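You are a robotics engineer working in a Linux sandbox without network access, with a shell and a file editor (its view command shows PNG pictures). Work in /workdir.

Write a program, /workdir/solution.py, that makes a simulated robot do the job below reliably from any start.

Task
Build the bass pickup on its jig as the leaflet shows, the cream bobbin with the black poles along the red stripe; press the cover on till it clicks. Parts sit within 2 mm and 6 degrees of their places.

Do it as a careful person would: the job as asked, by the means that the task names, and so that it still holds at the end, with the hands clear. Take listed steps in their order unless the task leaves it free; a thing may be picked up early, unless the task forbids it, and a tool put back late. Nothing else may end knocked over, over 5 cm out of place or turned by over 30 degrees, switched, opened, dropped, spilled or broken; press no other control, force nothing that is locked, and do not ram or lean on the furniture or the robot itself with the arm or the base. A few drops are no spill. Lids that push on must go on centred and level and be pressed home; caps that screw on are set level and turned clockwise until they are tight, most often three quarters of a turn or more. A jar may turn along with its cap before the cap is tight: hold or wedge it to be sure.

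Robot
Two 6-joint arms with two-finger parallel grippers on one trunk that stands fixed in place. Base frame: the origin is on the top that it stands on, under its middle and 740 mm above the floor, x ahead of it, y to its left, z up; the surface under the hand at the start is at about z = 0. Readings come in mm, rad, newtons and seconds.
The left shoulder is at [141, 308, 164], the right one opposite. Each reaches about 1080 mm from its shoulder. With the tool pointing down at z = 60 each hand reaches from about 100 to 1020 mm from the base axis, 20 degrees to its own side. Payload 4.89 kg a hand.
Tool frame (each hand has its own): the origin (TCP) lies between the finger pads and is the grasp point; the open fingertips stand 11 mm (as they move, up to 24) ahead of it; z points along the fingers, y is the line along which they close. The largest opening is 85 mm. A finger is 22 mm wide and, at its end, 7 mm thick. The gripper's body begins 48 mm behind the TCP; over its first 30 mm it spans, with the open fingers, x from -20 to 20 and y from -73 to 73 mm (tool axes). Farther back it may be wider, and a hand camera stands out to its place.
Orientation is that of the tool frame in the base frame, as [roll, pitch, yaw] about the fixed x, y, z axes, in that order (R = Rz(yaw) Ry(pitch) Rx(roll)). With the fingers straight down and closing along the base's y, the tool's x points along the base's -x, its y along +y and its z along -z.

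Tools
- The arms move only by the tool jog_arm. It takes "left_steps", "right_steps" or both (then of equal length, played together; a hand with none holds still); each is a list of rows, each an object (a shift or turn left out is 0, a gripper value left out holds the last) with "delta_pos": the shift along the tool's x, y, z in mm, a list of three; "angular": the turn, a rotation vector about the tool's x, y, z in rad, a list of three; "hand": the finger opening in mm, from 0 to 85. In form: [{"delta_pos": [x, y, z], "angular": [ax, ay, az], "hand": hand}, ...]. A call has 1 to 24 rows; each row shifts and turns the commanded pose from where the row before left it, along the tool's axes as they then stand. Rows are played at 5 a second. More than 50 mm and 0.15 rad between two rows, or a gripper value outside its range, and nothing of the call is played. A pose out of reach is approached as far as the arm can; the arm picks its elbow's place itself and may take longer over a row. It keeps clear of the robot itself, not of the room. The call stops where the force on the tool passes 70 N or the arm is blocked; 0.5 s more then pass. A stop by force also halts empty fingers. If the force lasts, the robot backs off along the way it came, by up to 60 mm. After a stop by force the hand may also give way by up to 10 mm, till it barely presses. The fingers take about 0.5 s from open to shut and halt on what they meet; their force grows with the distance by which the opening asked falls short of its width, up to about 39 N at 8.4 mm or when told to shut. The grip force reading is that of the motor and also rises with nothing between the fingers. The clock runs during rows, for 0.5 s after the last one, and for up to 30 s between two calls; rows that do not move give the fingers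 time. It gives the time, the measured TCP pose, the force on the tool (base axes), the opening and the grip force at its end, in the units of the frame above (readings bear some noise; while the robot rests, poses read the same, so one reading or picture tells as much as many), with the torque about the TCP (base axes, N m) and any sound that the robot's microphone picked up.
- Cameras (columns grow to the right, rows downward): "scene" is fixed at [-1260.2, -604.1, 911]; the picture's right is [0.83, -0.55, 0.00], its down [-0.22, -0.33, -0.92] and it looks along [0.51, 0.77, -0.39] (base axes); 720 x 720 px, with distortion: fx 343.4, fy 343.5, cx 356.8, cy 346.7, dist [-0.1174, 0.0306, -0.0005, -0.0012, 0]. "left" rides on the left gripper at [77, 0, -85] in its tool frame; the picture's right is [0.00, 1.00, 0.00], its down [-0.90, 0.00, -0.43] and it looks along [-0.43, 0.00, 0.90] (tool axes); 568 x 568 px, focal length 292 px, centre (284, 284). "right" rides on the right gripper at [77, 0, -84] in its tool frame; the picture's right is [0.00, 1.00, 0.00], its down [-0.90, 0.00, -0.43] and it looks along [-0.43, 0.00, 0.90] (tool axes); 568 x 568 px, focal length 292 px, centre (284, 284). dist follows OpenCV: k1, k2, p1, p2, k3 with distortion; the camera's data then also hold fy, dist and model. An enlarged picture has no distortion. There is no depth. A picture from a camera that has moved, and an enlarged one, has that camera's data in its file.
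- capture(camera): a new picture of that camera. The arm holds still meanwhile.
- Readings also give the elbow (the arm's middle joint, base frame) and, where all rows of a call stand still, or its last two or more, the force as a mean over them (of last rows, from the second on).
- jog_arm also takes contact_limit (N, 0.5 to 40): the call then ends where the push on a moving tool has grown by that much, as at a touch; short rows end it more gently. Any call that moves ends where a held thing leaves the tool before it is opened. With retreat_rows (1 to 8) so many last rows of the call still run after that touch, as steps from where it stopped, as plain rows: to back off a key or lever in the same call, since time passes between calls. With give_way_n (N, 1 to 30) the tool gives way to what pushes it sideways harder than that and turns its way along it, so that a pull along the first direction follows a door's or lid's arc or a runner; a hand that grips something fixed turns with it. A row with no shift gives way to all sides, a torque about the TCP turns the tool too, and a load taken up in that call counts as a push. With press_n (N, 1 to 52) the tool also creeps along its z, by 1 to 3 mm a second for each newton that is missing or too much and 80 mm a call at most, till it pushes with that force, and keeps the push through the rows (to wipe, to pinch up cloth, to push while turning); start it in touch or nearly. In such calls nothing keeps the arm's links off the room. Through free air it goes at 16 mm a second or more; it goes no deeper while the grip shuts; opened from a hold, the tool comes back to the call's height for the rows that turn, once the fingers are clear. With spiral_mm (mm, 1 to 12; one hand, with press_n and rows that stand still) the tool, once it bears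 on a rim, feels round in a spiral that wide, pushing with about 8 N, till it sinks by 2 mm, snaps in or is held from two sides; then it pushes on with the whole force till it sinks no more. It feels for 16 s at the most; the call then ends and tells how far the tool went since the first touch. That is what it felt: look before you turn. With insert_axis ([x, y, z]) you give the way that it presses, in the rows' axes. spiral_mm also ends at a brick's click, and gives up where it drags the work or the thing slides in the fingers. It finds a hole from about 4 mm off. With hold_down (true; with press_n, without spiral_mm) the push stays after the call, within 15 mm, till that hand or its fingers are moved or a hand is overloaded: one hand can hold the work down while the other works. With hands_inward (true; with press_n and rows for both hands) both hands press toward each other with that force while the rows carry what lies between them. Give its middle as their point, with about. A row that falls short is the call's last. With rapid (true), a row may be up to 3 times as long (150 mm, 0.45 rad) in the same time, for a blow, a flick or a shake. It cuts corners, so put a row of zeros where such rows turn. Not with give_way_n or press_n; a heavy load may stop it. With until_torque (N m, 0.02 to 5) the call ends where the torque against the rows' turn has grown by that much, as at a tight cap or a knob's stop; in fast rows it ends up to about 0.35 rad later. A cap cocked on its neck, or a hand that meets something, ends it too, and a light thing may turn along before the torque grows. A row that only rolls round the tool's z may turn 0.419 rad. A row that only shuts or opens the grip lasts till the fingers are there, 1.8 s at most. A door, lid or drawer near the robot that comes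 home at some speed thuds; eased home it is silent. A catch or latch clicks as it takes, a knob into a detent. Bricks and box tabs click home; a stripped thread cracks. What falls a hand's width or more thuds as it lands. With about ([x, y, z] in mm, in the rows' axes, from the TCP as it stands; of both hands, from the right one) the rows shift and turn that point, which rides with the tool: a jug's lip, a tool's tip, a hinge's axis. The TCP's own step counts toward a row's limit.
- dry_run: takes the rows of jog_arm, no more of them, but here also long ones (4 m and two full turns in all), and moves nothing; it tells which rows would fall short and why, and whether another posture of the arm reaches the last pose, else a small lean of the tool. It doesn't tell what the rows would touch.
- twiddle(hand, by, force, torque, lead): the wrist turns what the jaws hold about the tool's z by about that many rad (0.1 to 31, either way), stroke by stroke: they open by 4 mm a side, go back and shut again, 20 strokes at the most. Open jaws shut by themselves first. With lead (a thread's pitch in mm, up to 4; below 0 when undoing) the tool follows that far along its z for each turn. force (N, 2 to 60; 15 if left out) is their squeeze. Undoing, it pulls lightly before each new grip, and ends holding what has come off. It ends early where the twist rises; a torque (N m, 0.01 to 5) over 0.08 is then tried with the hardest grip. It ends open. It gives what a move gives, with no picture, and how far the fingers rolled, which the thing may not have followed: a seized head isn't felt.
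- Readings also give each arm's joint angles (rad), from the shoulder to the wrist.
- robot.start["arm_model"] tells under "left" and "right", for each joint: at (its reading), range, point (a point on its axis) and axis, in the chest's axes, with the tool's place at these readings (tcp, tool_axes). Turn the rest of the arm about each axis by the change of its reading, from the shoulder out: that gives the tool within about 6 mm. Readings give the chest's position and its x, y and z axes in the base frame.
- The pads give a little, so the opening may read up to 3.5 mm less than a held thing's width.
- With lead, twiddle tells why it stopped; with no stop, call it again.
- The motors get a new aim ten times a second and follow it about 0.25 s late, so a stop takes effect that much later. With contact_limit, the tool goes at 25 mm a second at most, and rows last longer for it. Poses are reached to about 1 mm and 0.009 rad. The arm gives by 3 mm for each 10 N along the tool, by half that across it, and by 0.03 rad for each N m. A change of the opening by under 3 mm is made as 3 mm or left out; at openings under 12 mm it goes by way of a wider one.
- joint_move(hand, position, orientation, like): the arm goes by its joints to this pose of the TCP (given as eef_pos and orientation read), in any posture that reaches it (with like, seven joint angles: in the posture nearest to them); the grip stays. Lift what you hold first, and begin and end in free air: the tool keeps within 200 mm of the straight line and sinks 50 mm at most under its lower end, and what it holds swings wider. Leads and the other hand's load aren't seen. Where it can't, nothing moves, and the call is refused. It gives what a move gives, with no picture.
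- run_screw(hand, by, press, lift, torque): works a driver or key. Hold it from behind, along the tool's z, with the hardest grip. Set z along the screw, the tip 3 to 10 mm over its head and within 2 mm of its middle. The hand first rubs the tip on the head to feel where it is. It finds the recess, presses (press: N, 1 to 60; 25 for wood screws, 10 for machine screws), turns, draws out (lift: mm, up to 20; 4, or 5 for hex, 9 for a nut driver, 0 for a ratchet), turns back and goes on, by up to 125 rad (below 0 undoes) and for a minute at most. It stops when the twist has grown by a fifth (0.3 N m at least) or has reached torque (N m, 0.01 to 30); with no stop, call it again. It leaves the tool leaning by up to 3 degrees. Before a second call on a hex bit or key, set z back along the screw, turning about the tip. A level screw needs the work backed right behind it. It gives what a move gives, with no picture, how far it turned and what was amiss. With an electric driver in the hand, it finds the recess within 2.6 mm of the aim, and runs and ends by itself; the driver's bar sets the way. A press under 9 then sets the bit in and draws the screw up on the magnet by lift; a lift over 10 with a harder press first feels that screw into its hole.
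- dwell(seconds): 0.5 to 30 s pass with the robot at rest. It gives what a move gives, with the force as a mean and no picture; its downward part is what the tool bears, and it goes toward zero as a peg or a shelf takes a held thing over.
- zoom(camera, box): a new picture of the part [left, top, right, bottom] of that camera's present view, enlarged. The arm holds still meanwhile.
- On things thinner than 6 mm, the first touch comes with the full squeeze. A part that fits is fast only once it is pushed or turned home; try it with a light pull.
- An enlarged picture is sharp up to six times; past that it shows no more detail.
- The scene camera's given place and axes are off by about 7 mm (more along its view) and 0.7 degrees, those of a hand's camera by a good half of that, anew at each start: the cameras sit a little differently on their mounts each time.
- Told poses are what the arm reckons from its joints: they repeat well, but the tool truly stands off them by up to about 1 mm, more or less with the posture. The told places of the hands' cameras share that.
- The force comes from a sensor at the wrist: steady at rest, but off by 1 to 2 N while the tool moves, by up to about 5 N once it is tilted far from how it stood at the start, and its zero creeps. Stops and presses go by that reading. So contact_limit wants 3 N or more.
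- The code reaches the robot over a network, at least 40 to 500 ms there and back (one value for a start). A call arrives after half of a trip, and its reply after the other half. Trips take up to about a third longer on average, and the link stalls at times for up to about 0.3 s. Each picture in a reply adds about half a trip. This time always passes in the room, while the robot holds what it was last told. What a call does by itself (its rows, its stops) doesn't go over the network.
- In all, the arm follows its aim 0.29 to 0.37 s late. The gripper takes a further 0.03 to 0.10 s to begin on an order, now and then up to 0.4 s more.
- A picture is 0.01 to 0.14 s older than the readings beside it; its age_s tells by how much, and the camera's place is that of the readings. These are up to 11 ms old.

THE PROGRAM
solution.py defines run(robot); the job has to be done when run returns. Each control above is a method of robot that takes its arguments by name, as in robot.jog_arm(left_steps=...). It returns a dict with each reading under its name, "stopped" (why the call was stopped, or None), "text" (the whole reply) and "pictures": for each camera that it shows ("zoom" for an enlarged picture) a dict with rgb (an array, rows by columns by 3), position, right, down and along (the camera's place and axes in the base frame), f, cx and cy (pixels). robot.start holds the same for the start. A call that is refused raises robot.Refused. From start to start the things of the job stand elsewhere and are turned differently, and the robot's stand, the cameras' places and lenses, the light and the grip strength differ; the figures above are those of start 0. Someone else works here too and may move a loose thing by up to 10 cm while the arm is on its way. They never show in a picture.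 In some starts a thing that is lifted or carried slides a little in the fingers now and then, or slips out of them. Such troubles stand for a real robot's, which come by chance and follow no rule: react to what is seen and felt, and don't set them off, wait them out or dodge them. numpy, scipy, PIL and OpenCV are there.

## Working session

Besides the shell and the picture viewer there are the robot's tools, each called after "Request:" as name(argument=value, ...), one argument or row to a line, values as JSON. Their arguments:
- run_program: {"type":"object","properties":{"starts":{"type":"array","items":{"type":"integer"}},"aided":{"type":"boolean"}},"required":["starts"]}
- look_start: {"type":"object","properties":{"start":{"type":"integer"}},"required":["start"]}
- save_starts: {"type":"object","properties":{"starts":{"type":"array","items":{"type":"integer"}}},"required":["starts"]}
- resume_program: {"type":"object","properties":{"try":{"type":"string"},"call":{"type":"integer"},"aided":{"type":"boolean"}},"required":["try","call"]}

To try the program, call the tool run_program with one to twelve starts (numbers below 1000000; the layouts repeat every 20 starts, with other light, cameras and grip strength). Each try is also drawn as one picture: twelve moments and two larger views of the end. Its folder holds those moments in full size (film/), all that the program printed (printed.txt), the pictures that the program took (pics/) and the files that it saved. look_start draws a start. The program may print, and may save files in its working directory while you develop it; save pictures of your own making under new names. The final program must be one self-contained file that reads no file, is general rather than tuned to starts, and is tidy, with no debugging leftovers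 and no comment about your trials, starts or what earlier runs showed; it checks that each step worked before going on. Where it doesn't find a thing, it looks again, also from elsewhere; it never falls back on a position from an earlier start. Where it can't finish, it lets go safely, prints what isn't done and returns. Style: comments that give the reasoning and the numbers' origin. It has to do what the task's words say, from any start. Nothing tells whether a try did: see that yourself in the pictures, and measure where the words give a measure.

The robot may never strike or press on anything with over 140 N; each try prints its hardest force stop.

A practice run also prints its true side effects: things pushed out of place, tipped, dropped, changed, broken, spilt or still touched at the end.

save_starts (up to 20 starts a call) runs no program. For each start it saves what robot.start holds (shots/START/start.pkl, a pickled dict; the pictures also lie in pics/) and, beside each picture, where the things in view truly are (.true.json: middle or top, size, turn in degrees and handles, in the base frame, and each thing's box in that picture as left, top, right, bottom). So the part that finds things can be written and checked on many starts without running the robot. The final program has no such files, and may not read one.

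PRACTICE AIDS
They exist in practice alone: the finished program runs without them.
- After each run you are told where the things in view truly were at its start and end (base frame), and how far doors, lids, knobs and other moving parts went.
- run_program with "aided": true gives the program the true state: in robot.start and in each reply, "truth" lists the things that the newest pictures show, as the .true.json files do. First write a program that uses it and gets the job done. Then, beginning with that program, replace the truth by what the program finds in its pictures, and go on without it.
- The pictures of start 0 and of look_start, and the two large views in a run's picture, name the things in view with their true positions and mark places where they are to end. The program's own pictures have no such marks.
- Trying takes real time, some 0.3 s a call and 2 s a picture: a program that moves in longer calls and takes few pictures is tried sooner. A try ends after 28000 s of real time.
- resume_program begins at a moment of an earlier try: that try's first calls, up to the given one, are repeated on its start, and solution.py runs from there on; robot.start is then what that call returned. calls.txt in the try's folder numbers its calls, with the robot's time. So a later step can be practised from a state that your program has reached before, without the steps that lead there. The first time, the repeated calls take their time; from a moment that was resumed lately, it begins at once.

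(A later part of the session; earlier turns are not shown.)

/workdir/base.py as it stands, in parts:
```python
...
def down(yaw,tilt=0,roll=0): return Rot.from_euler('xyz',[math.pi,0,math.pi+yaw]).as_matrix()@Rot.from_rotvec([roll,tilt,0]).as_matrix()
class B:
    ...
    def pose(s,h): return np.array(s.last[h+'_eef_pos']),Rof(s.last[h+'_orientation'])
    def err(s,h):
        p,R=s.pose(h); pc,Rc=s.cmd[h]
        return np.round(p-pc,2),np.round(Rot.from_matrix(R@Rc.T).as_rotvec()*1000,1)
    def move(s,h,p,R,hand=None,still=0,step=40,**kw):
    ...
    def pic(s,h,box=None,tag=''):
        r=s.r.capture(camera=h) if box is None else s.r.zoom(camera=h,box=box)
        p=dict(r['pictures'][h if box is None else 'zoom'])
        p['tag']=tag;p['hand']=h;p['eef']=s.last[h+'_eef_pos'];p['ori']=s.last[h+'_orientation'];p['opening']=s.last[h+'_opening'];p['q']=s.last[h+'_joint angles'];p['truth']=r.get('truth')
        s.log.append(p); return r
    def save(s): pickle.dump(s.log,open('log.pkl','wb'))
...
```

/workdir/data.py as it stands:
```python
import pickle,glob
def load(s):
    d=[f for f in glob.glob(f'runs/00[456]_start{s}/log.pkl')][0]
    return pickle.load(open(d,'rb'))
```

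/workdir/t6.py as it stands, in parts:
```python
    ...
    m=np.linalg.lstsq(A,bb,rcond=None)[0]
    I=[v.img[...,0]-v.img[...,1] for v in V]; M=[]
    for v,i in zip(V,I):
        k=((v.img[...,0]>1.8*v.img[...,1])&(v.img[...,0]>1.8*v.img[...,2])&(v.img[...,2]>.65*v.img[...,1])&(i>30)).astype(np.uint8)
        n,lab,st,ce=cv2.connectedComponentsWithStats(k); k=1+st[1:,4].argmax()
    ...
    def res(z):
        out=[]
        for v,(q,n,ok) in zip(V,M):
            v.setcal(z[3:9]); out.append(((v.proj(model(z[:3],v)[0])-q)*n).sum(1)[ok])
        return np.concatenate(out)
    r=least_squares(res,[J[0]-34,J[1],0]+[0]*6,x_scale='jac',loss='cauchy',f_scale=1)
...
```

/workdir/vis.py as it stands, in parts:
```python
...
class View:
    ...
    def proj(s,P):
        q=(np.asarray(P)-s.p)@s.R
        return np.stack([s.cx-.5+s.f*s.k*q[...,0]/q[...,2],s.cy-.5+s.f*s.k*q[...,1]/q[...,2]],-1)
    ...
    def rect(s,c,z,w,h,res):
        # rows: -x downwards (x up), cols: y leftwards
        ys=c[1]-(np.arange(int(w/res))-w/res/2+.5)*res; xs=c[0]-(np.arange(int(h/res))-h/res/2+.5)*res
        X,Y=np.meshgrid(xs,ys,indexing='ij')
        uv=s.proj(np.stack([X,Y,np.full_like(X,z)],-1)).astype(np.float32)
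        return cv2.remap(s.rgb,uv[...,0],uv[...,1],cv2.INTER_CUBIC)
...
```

```bash
cd /workdir; cat > t7.py <<'E'
from data import *
from vis import *
rows=[]
for s,h in[(8,'right'),(11,'left'),(13,'right'),(18,'left'),(19,'left')]:
    L=load(s); P=[p for p in L if p['tag']=='cal' and p['hand']==h]
    rows.append(np.vstack([cv2.resize(p['rgb'],(260,260),interpolation=cv2.INTER_AREA) for p in P]))
    for p in P: print(s,p['eef'],p['position'],p['ori'],p['q'],p['age_s'])
Image.fromarray(np.hstack(rows)).save('m1.png')
E
python3 t7.py
```

```text
8 [299.7, 69.3, 170.0] [222.   69.4 254.6] [3.14, 0.002, 3.14] [0.867, 0.176, 0.0, 1.845, 2.023, 1.571, 0.867] 0.041
8 [285.0, 84.6, 100.5] [283.9   8.5 185.8] [-3.14, -0.003, -1.569] [0.908, 0.283, 0.0, 1.913, 2.194, 1.574, -0.665] 0.034
8 [300.0, 70.0, 80.1] [222.5  69.9 165. ] [3.14, -0.002, -3.14] [0.866, 0.298, 0.0, 1.957, 2.255, 1.569, 0.864] 0.037
8 [285.2, 55.1, 100.3] [284.  131.8 185.5] [3.142, -0.004, 1.574] [0.869, 0.225, 0.0, 1.993, 2.22, 1.569, 2.436] 0.04
11 [199.9, 20.0, 170.0] [121.6  19.  254.3] [3.142, 0.002, 3.142] [0.913, -0.115, 0.0, 2.147, 2.032, 1.573, 0.913] 0.114
11 [184.9, 34.7, 100.6] [185.1 -45.  184.3] [-3.142, 0.004, -1.569] [0.922, -0.052, 0.0, 2.3, 2.246, 1.573, 2.494] 0.087
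11 [200.5, 20.2, 79.6] [122.5  19.2 164.3] [3.141, -0.004, 3.14] [0.909, 0.035, 0.0, 2.285, 2.318, 1.567, 0.908] 0.104
11 [185.0, 5.1, 100.0] [185.3  82.5 184.6] [3.141, 0.002, 1.573] [0.963, 0.017, 0.0, 2.236, 2.255, 1.571, -0.607] 0.11
13 [200.1, -30.4, 169.9] [125.5 -31.3 251.7] [3.141, 0.0, 3.141] [0.895, -0.143, 0.0, 2.169, 2.028, 1.571, 0.897] 0.027
13 [184.7, -15.2, 100.7] [185.1 -91.  182.8] [3.142, -0.005, -1.572] [0.951, -0.005, 0.0, 2.255, 2.246, 1.573, -0.618] 0.024
13 [200.2, -30.4, 80.8] [125.7 -31.4 162.3] [3.14, 0.0, -3.142] [0.895, 0.009, 0.0, 2.309, 2.32, 1.569, 0.895] 0.039
13 [185.1, -45.4, 100.5] [186.   29.4 181.8] [-3.141, 0.002, 1.569] [0.902, -0.08, 0.0, 2.327, 2.244, 1.571, 2.475] 0.022
18 [250.2, 20.9, 169.8] [173.7  22.4 254.9] [-3.142, 0.0, 3.14] [0.817, -0.068, 0.0, 2.105, 2.037, 1.571, 0.817] 0.053
18 [235.1, 35.5, 100.4] [235.3 -40.2 185.3] [3.14, 0.002, -1.572] [0.82, -0.009, 0.0, 2.26, 2.248, 1.571, 2.389] 0.038
18 [250.1, 20.9, 80.2] [173.4  21.7 165.3] [3.14, 0.0, -3.14] [0.819, 0.079, 0.0, 2.236, 2.313, 1.573, 0.82] 0.032
18 [235.1, 5.5, 100.6] [235.3  83.3 185.9] [3.14, -0.004, 1.569] [0.871, 0.058, 0.0, 2.19, 2.246, 1.574, -0.702] 0.037
19 [300.0, 20.0, 170.4] [224.1  20.1 254.9] [3.141, 0.0, -3.142] [0.738, -0.007, 0.0, 2.047, 2.04, 1.571, 0.738] 0.041
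19 [285.4, 35.1, 100.4] [286.3 -41.8 185.8] [3.14, -0.004, -1.573] [0.735, 0.047, 0.0, 2.203, 2.251, 1.567, 2.302] 0.025
19 [300.5, 19.4, 79.7] [224.7  19.3 164.8] [-3.142, -0.002, -3.141] [0.738, 0.134, 0.0, 2.171, 2.306, 1.569, 0.738] 0.033
19 [284.9, 4.9, 100.2] [285.8  81.4 185.1] [3.14, 0.0, 1.571] [0.787, 0.108, 0.0, 2.135, 2.246, 1.573, -0.782] 0.017
```

View /workdir/m1.png

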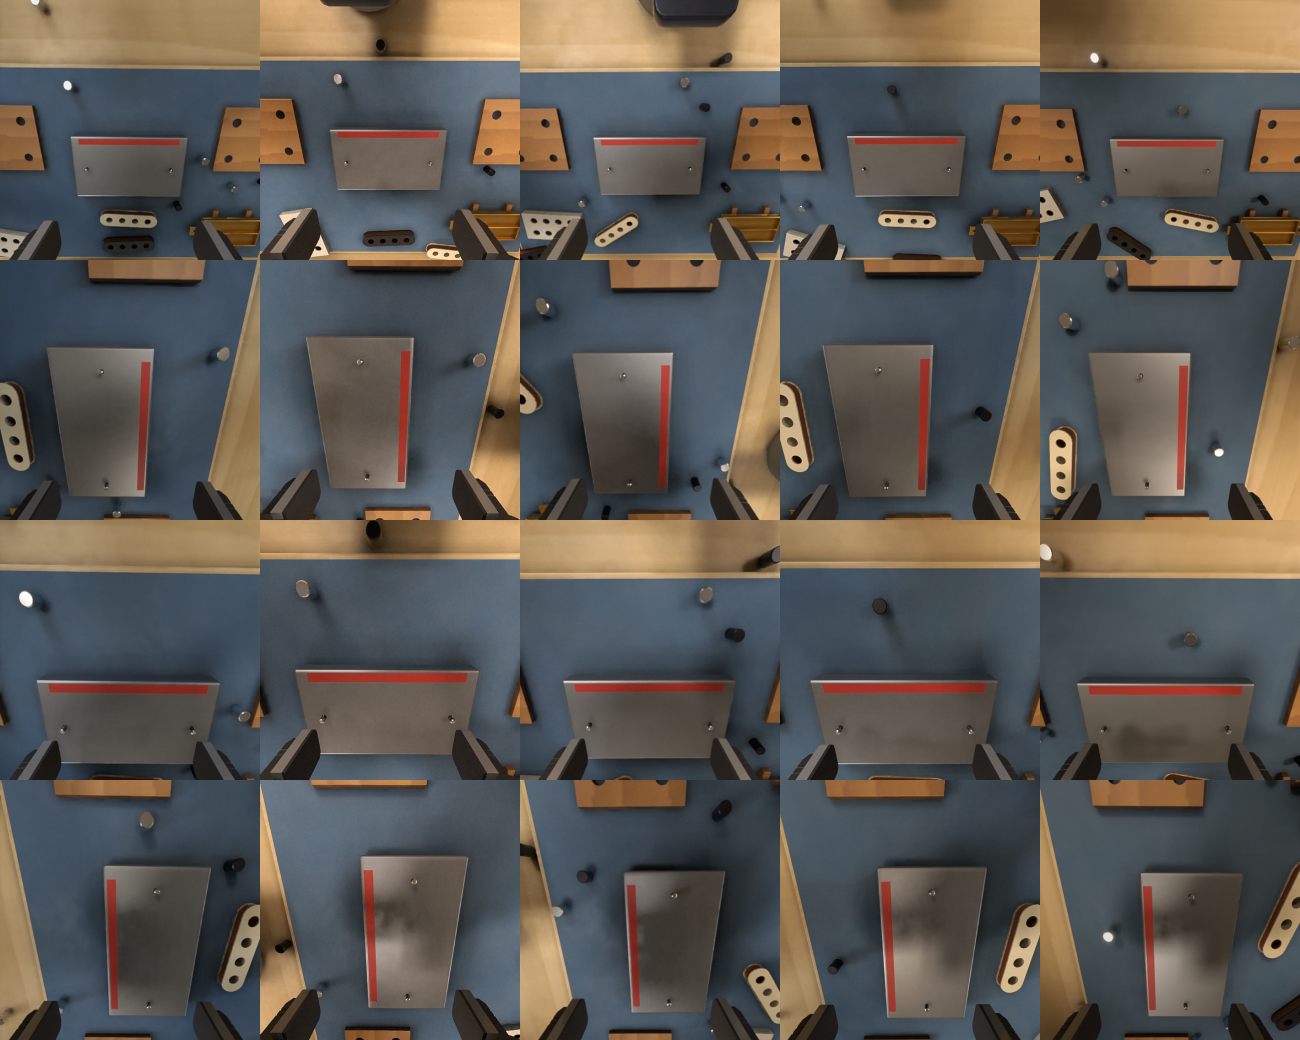

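```bash
cd /workdir
python3 - <<'E'
s=open('t6.py').read()
s=s.replace("I=[v.img[...,0]-v.img[...,1] for v in V]","I=[v.img[...,0]-2*v.img[...,1]+v.img[...,2] for v in V]")
s=s.replace("k=((v.img[...,0]>1.8*v.img[...,1])&(v.img[...,0]>1.8*v.img[...,2])&(v.img[...,2]>.65*v.img[...,1])&(i>30)).astype(np.uint8)","k=(i>.5*np.percentile(i,99.8)).astype(np.uint8)")
s=s.replace("return np.concatenate(out)","return np.concatenate(out+[[z[2]*1000]])")
open('t6.py','w').write(s)
E
python3 t6.py | cut -c1-170 | awk 'NR%3==0 || $NF>0.3'
cat > t8.py <<'E'
from data import *
from vis import *
CAL=pickle.load(open('cal.pkl','rb'))
tiles={'silver':[],'black':[]}
for s in range(20):
    L=load(s)
    for t in L[-1]['things']:
        if 'pole' not in t['name']: continue
        best=None
        for p in L:
            if p['tag']!='surv': continue
            v=View(p,CAL[s,p['hand']]); u=v.proj(np.array(t['centre']))
            if (u>15).all() and (u<553).all():
                d=np.linalg.norm(v.p-t['centre'])
                if best is None or d<best[0]: best=(d,v)
        if best:
            im=best[1].rect(t['centre'],t['foot_top_z'][1],40,40,.4)
            tiles[t['name'].split()[0]].append(im)
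out=[]
for k,T in tiles.items():
    T=T+[np.zeros_like(T[0])]*(-len(T)%16)
    out+= [np.hstack(T[i:i+16]) for i in range(0,len(T),16)]
Image.fromarray(np.vstack(out)).save('m1.png')
E
python3 t8.py
```

```text
1 r f 292 [ 76.87   0.08 -84.9   -0.56  -0.58] ang 25.50 | jig [-0.71 -0.44] -0.0 [-1.84 -0.01 -2.14] [-4.26  5.78 -0.21] 0.26
2 l f 292 [ 76.78  -0.03 -85.14   0.48   1.09] ang 25.44 | jig [0.37 1.22] -0.0 [-0.88 -5.2  -4.46] [-4.84  5.13  2.85] 0.23
4 r f 292 [ 76.77   0.07 -84.88   0.43   0.46] ang 25.42 | jig [0.79 0.72] 0.0 [-0.25  2.35 -1.5 ] [ 5.43  3.34 -3.19] 0.22
5 l f 292 [ 76.59   0.21 -85.03  -0.12  -1.13] ang 25.53 | jig [ 0.04 -1.12] 0.0 [-4.48  2.17 -3.21] [-1.87 -1.94 -3.71] 0.35
7 r f 292 [ 76.89   0.   -85.     0.93   1.1 ] ang 25.49 | jig [0.45 0.83] 0.0 [-3.21 -0.6   1.36] [-6.4   2.42 -2.84] 0.18
8 l f 292 [ 76.89   0.2  -85.09  -0.89   0.3 ] ang 25.49 | jig [-1.19  0.55] -0.0 [0.92 2.31 2.12] [ 0.12  3.96 -2.29] 0.24
10 r f 292 [ 76.8    0.1  -85.08  -0.57   0.76] ang 25.42 | jig [-0.78  0.63] -0.0 [-2.18 -1.3  -6.91] [ 5.82 -7.16 -3.81] 0.19
11 l f 292 [ 78.37   0.18 -84.4    0.2   -1.14] ang 25.42 | jig [-0.53 -0.8 ] 0.0 [2.03 0.66 2.14] [-4.08 11.94 18.32] 9.12
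13 r f 292 [ 75.34   0.03 -81.62   0.7   -0.86] ang 25.41 | jig [ 0.52 -1.07] -0.0 [  0.86  -2.41 -12.97] [-2.51 -1.68  3.5 ] 0.20
14 l f 292 [ 76.95  -0.08 -85.08  -0.4   -1.11] ang 25.60 | jig [-0.01 -1.57] -0.0 [4.1  0.96 0.39] [-4.72  1.21 -5.85] 0.25
16 r f 292 [ 76.86  -0.04 -85.01   0.3    1.05] ang 25.58 | jig [0.36 0.83] -0.0 [-2.21  3.25  0.4 ] [ 1.83 -4.87 -3.37] 0.25
17 l f 292 [ 76.96   0.04 -85.1    1.14  -0.43] ang 25.51 | jig [ 1.16 -0.52] -0.0 [-0.98 -2.    2.11] [-6.78 -1.39 -5.07] 0.21
18 r f 292 [ 76.83   0.04 -85.04   0.08   1.04] ang 25.46 | jig [0.3  0.07] -0.0 [-0.38 -0.55 -0.9 ] [ 3.32 -2.25 -1.38] 3.21
18 l f 292 [ 76.82  -0.01 -85.06   0.2    1.28] ang 25.42 | jig [ 0.99 -1.81] 0.0 [ 1.83 -1.55 -5.41] [ 9.43 10.97 22.71] 6.82
19 r f 292 [ 76.79   0.08 -84.97   0.79  -0.16] ang 25.50 | jig [0.98 0.21] 0.0 [ 1.    2.19 -4.71] [4.21 4.87 2.41] 0.15
```

View /workdir/m1.png

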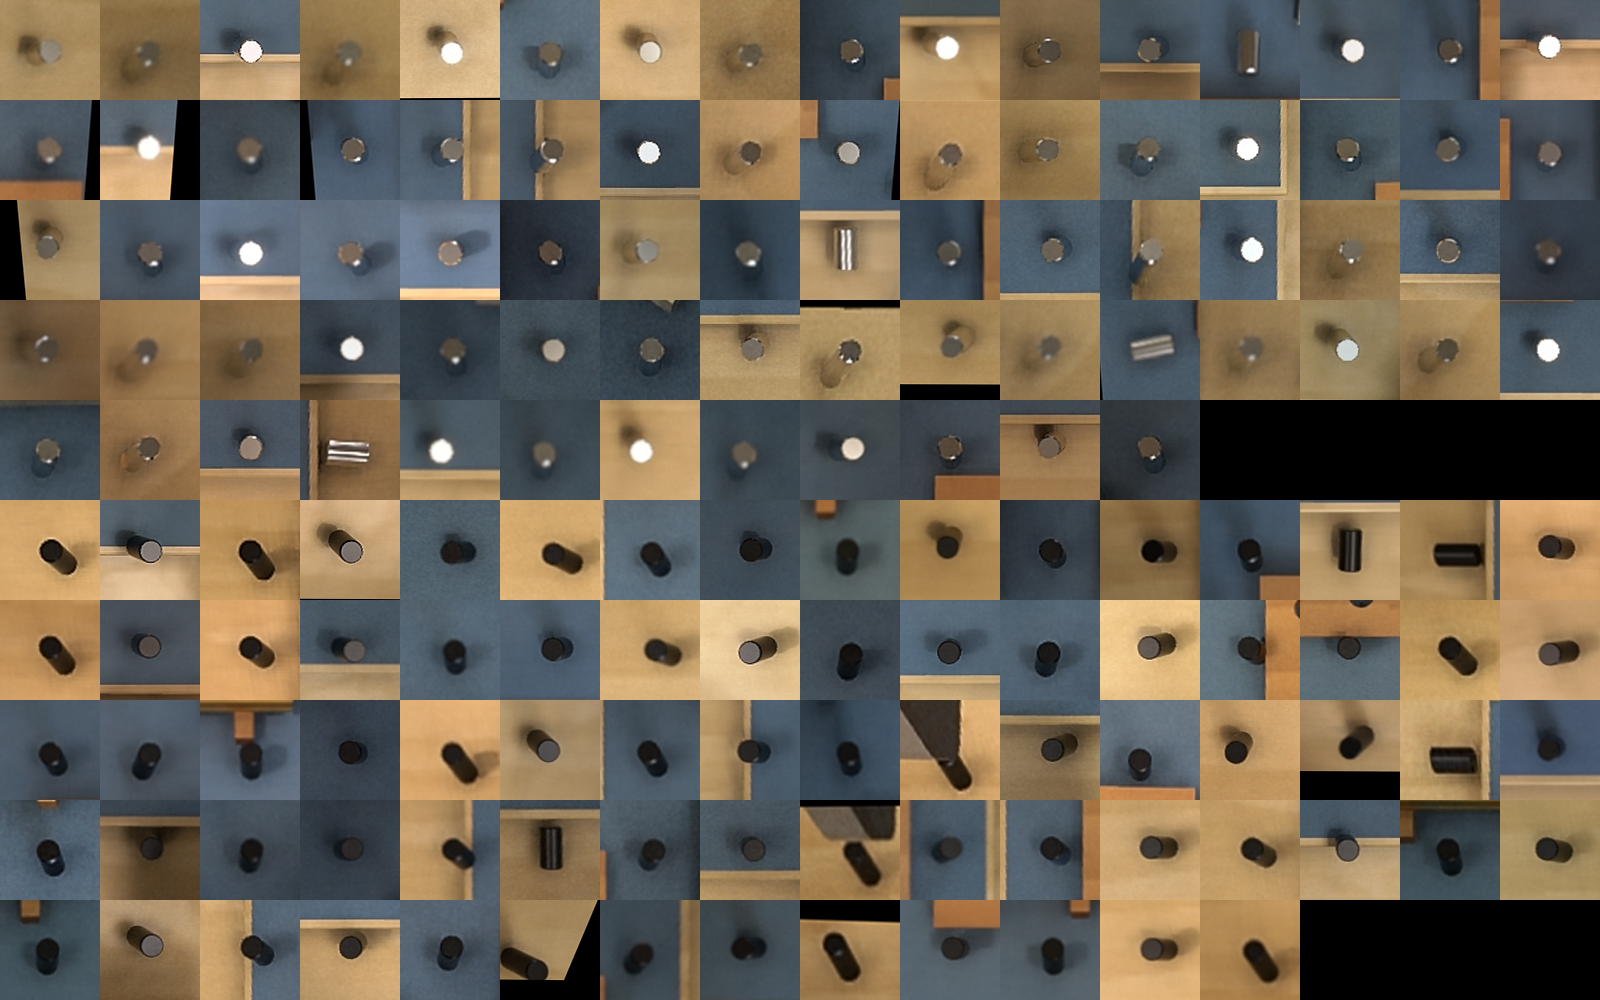

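```bash
cd /workdir
cat base.py > solution.py; cat >> solution.py <<'E'
def run(robot):
    b=B(robot)
    for h in('left','right'):
        p,R=b.cmd[h]; b.move(h,[p[0],p[1],370],R)
    b.move('left',[430,400,370],down(0))
    h='right'
    b.move(h,[305,-30,370],down(0)); b.move(h,[305,-30,70],down(1.57))
    def touch(o,R,z0):
        b.move(h,[305,-30,z0],R,hand=o,still=3)
        r=b.move(h,[305,-30,z0-12],R,step=1,contact_limit=3)
        z1=r['right_eef_pos'][2]; f=r['right_force']; t=r['text']
        b.last=r=robot.dwell(seconds=.5)
        print(o,'stop z',z1,f,'rest',r['right_eef_pos'],r['right_force'],r['right_orientation'],r['clock'])
        b.cmd[h]=b.pose(h)
        return t
    for o,z0 in((0,60),(10,60),(21,60),(50,57)):
        t=touch(o,down(1.57),z0); b.move(h,[305,-30,70],down(1.57)); print('  err',b.err(h))
    print(t)
    touch(10,down(1.57),60)
    for k in range(4):
        p,R=b.cmd[h]; r=b.move(h,p-[0,0,1],R,still=2); print('push',r['right_eef_pos'],r['right_force'])
    b.move(h,[305,-30,70],down(1.57))
    b.pic(h,[204,260,364,420],'fing')
    for tilt in (.436,.785,1.134):
        z=29+24.5*math.cos(tilt)+11*math.sin(tilt); print('tilt',tilt,'expected',z)
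        b.move(h,[305,-30,z+20],down(1.57,tilt)); print(b.err(h),b.last['right_joint angles'])
        touch(10,down(1.57,tilt),z+6); b.move(h,[305,-30,z+20],down(1.57,tilt))
    b.move(h,[305,-30,100],down(1.57,0)); b.move(h,[305,-30,100],down(-1.57,0));
    b.move(h,[380,-30,150],down(-1.57,1.57),hand=21); print(b.err(h),b.last['right_joint angles'])
    b.move('left',[440,-20,330],down(0),still=2)
    b.pic('left',[84,0,484,400],'g'); b.pic('scene',[340,230,520,410],'g') if 0 else None
    p,R=b.cmd[h]; print(b.pose(h))
    b.move(h,p,R@Rot.from_rotvec([0,0,1.57]).as_matrix(),still=2); print(b.err(h)); print(b.pose(h))
    b.pic('left',[84,0,484,400],'g')
    b.save()
E
```

```text
(no output)
```

Request:
run_program(
  starts=[14],
)

```text
start 14: the program ran to its end; ended at 87 s after 52 calls; force stops 0; side effects: none; picture: runs/007_start14/film.png
truly, at the start (base frame, mm): brass baseplate middle [410.0, 125.0, 22.0], turned -90.0 degrees; cream wound bobbin middle [477.0, 48.0, 16.0], turned 89.0 degrees; black pole piece middle [178.0, 46.0, 5.0], turned 91.0 degrees; black pole piece middle [310.0, 64.0, 18.0], turned -147.0 degrees; black pole piece middle [204.0, 81.0, 18.0], turned 49.0 degrees; black pole piece middle [454.0, 251.0, 9.0], turned 106.0 degrees; black wound bobbin middle [431.0, -29.0, 16.0], turned -87.0 degrees; silver pole piece middle [232.0, 51.0, 18.0], turned -128.0 degrees; silver pole piece middle [361.0, -175.0, 18.0], turned -23.0 degrees; silver pole piece middle [452.0, -324.0, 9.0], turned -52.0 degrees; pickup cover middle [434.0, -189.0, 14.0], turned 145.0 degrees; leaflet middle [608.0, -55.0, 133.0], turned -89.0 degrees; drum key middle [829.0, 299.0, 66.0], turned -70.0 degrees; drum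 tension gauge middle [860.0, 160.0, 112.0], turned -90.0 degrees; board wiper middle [850.0, -100.0, 75.0], turned -10.0 degrees
truly, at the end (base frame, mm): brass baseplate middle [410.0, 125.0, 22.0], turned -90.0 degrees; cream wound bobbin middle [477.0, 48.0, 16.0], turned 89.0 degrees; black pole piece middle [178.0, 46.0, 5.0], turned 91.0 degrees; black pole piece middle [310.0, 64.0, 18.0], turned -147.0 degrees; black pole piece middle [204.0, 81.0, 18.0], turned 49.0 degrees; black pole piece middle [454.0, 251.0, 9.0], turned 106.0 degrees; black wound bobbin middle [431.0, -29.0, 16.0], turned -87.0 degrees; silver pole piece middle [232.0, 51.0, 18.0], turned -128.0 degrees; silver pole piece middle [361.0, -175.0, 18.0], turned -23.0 degrees; pickup cover middle [434.0, -189.0, 14.0], turned 145.0 degrees; pickup jig middle [305.0, -30.0, 23.0], turned -90.0 degrees; blue parts board middle [335.0, -30.0, 9.0], turned -90.0 degrees; leaflet middle [608.0, -55.0, 133.0], turned -89.0 degrees
hest axes: [[1.0, 0.0, 0.0], [0.0, 1.0, 0.0], [0.0, 0.0, 1.0]]
head pan, tilt: [-0.054, 1.117]
stopped in row 10 (right hand): the force on the tool changed by as much as was asked; the commanded pose now lies on the row's line, as far along as the tool got
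STOP stopped in row 8 (right hand): the force on the tool changed by as much as was asked; the commanded pose now lies on the row's line, as far along as the tool got
10 stop z 53.5 [-0.4, 0.4, 0.8] rest [304.6, -30.4, 53.5] [-0.5, 0.4, 0.7] [-3.138, 0.0, -1.576] 40.3
push [304.7, -30.4, 53.4] [-0.9, -0.1, 3.3]
push [304.7, -30.4, 53.4] [-1.2, -0.5, 5.8]
push [304.7, -30.4, 53.4] [-1.7, -1.2, 8.6]
push [304.8, -30.4, 53.4] [-2.4, -1.6, 11.6]
tilt 0.436 expected 55.85346804014275
(array([ 0.1 ,  0.7 , -0.05]), array([ 3. , -1.4,  3.3])) [0.864, 0.309, 0.0, 1.923, 1.895, 1.85, -0.663]
STOP stopped in row 8 (right hand): the force on the tool changed by as much as was asked; the commanded pose now lies on the row's line, as far along as the tool got
10 stop z 56.0 [1.2, 0.4, 1.0] rest [305.1, -29.6, 56.0] [1.2, 0.2, 0.8] [-3.141, -0.435, -1.567] 53.4
tilt 0.785 expected 54.10608958675542
(array([ 0.  ,  0.3 , -0.11]), array([1. , 0.3, 4.3])) [0.939, 0.494, 0.0, 1.703, 1.522, 2.002, -0.482]
STOP stopped in row 8 (right hand): the force on the tool changed by as much as was asked; the commanded pose now lies on the row's line, as far along as the tool got
10 stop z 54.2 [1.5, 2.0, -0.3] rest [304.6, -30.1, 54.2] [1.5, 1.7, -0.7] [-3.142, -0.784, -1.567] 60.8
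tilt 1.134 expected 49.33167698735983
(array([0.3 , 0.3 , 1.07]), array([ 0. ,  0.7, -2.9])) [0.981, 0.705, 0.0, 1.485, 1.131, 2.094, -0.274]
STOP stopped in row 8 (right hand): the force on the tool changed by as much as was asked; the commanded pose now lies on the row's line, as far along as the tool got
10 stop z 49.7 [1.1, 2.7, -0.6] rest [305.1, -29.5, 49.7] [1.1, 2.8, -0.9] [3.14, -1.136, -1.574] 68.3
(array([-2.8, -0.6, -1.5]), array([-43. ,   0.4,  -2. ])) [0.042, 0.737, 0.0, 2.491, 4.014, 0.061, 2.36]
(array([377.5, -30.3, 148.1]), array([[ 1.11952798e-03,  9.99990636e-01,  4.18026731e-03],
       [ 4.17691581e-02, -4.22338312e-03,  9.99118362e-01],
       [ 9.99126661e-01, -9.43934715e-04, -4.17734952e-02]]))
(array([-2.9, -3.1, -1.5]), array([ -42.1, -590. ,   20.7]))
(array([377.1, -33.1, 148.5]), array([[ 0.83030883,  0.55725037, -0.00769924],
       [ 0.03239847, -0.03447305,  0.99888035],
       [ 0.55636102, -0.82962861, -0.04667733]]))
```

```bash
cd /workdir; grep -E "stop z|err" runs/007_start14/printed.txt | head -8; grep -iE "sound|touch|contact" runs/007_start14/printed.txt | head; cat > t9.py <<'E'
from vis import *
L=pickle.load(open('runs/007_start14/log.pkl','rb')); CAL=pickle.load(open('cal.pkl','rb'))
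P=[p for p in L if p['tag']=='g']
ims=[]
for p in P:
    v=View(p,CAL[14,'left']); im=v.rect([377,-100],148,260,220,.33); im=(255*(im/255.)**.6).astype(np.uint8)
    for k in range(-13,14): im[:6 if k%5 else 16,min(786,int(260/.33/2+k*10/.33))]=(255,255,0)
    for k in range(-10,11): im[int(220/.33/2+k*10/.33),:6 if k%5 else 16]=(255,255,0)
    ims.append(im)
Image.fromarray(np.hstack(ims)).save('m1.png')
E
python3 t9.py
```

```text
0 stop z 53.2 [-0.2, 0.1, 1.5] rest [304.5, -30.5, 53.2] [-0.1, 0.2, 0.8] [-3.14, 0.0, -1.566] 16.0
  err (array([0.6, 0.4, 0.1]), array([-0. , -1.6, -4.4]))
10 stop z 53.7 [0.1, 0.4, 1.3] rest [305.4, -29.6, 53.7] [0.2, 0.4, 0.8] [-3.14, 0.0, -1.576] 22.1
  err (array([-0.5, -0.1, -0.2]), array([-0. , -3.6, -4.4]))
21 stop z 53.6 [0.2, 0.0, 1.0] rest [304.5, -30.2, 53.6] [0.1, 0.3, 0.8] [3.135, 0.0, -1.576] 28.0
  err (array([0.9, 0. , 0.6]), array([ 1. , -3.6,  4.6]))
50 stop z 50.3 [0.1, 0.3, 1.2] rest [305.9, -30.1, 50.3] [-0.1, 0.5, 0.9] [-3.14, 0.0, -1.567] 34.3
  err (array([-0.1, -0.3,  0.3]), array([ 1. , -3.6,  5.6]))
```

View /workdir/m1.png

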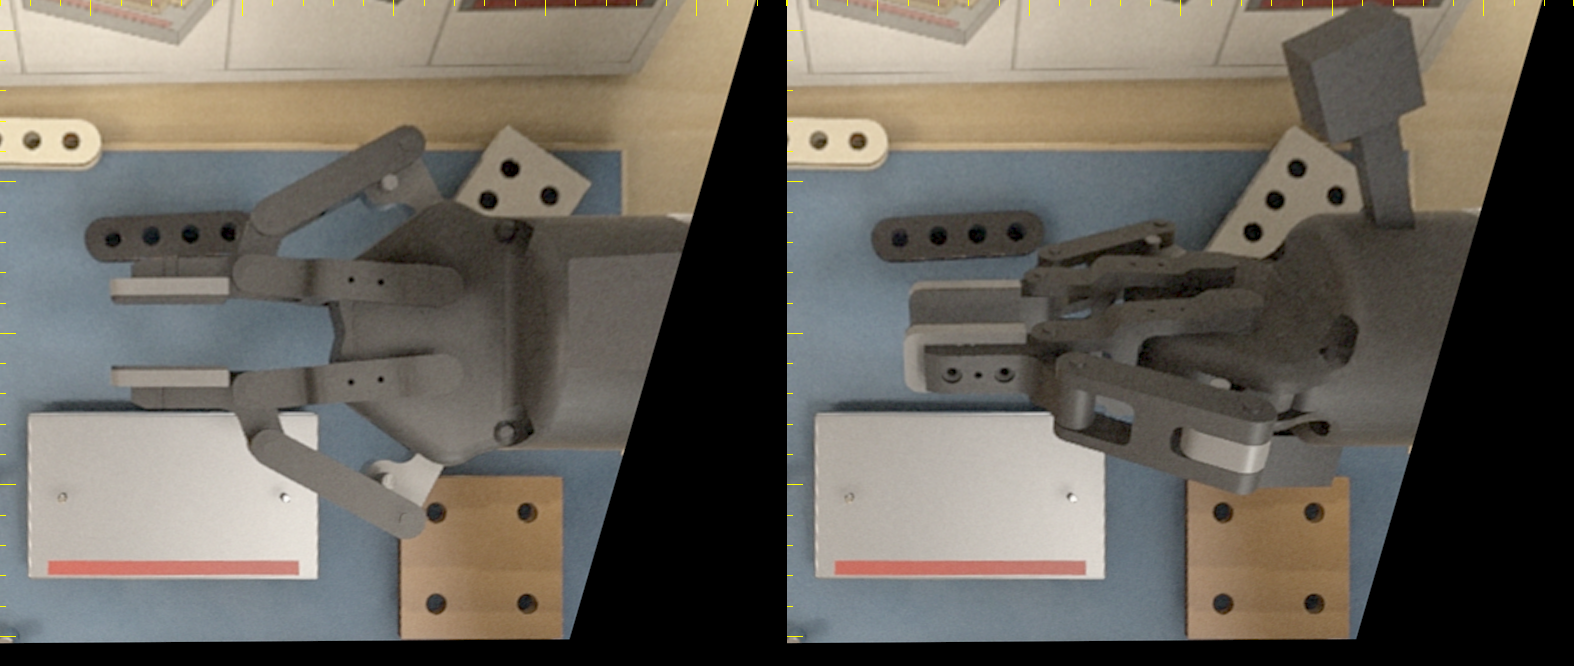

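```bash
cd /workdir
cat > t10.py <<'E'
from data import *
from vis import *
CAL=pickle.load(open('cal.pkl','rb'))
L=load(4); S=[View(p,CAL[4,p['hand']]) for p in L if p['tag']=='surv']
def grid(im,w,h,res):
    im=(255*(im/255.)**.7).astype(np.uint8)
    for k in range(-int(w/20),int(w/20)+1): im[:6 if k%5 else 16,min(im.shape[1]-1,int(w/res/2+k*10/res))]=(255,255,0)
    for k in range(-int(h/20),int(h/20)+1): im[min(im.shape[0]-1,int(h/res/2+k*10/res)),:6 if k%5 else 16]=(255,255,0)
    return im
a=np.hstack([grid(S[k].rect([50,0],z,160,120,.4),160,120,.4) for z in(110,140) for k in (1,2)])
L=load(14); v=[View(p,CAL[14,p['hand']]) for p in L if p['tag']=='cal'][0]; J=np.array([305,-31.2])
b=grid(v.rect(J+[30,0],17,480,310,.3),480,310,.3)
Image.fromarray(np.vstack([a,b[:,:1600]])).save('m1.png')
E
python3 t10.py
```

```text
(no output)
```

View /workdir/m1.png

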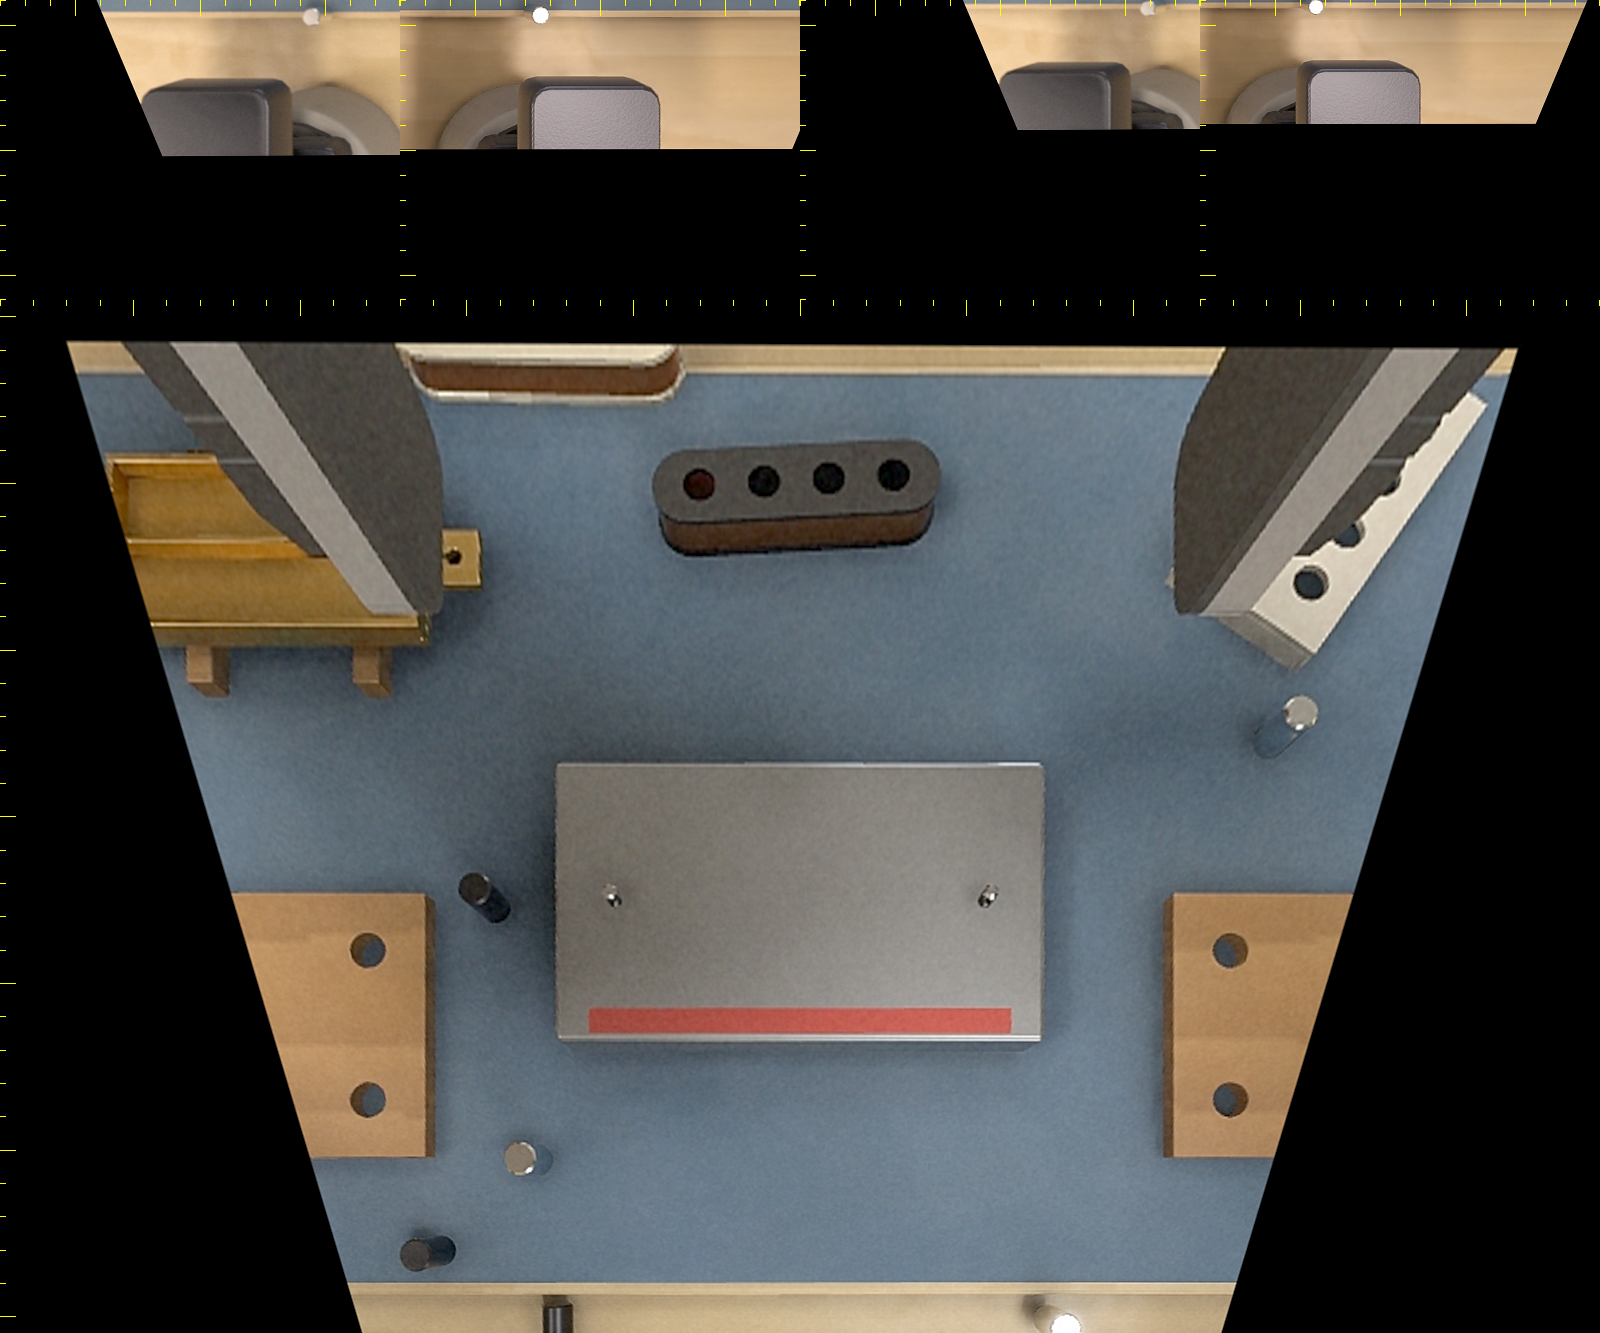

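```bash
cd /workdir && ls
```

```text
base.py
cal.pkl
data.py
m1.png
m2.png
m3.png
mont.py
pics
poles.txt
runs
shots
solution.py
start0
summ.py
t1.py
t10.py
t2.py
t3.py
t4.py
t5.py
t6.py
t7.py
t8.py
t9.py
vis.py
```

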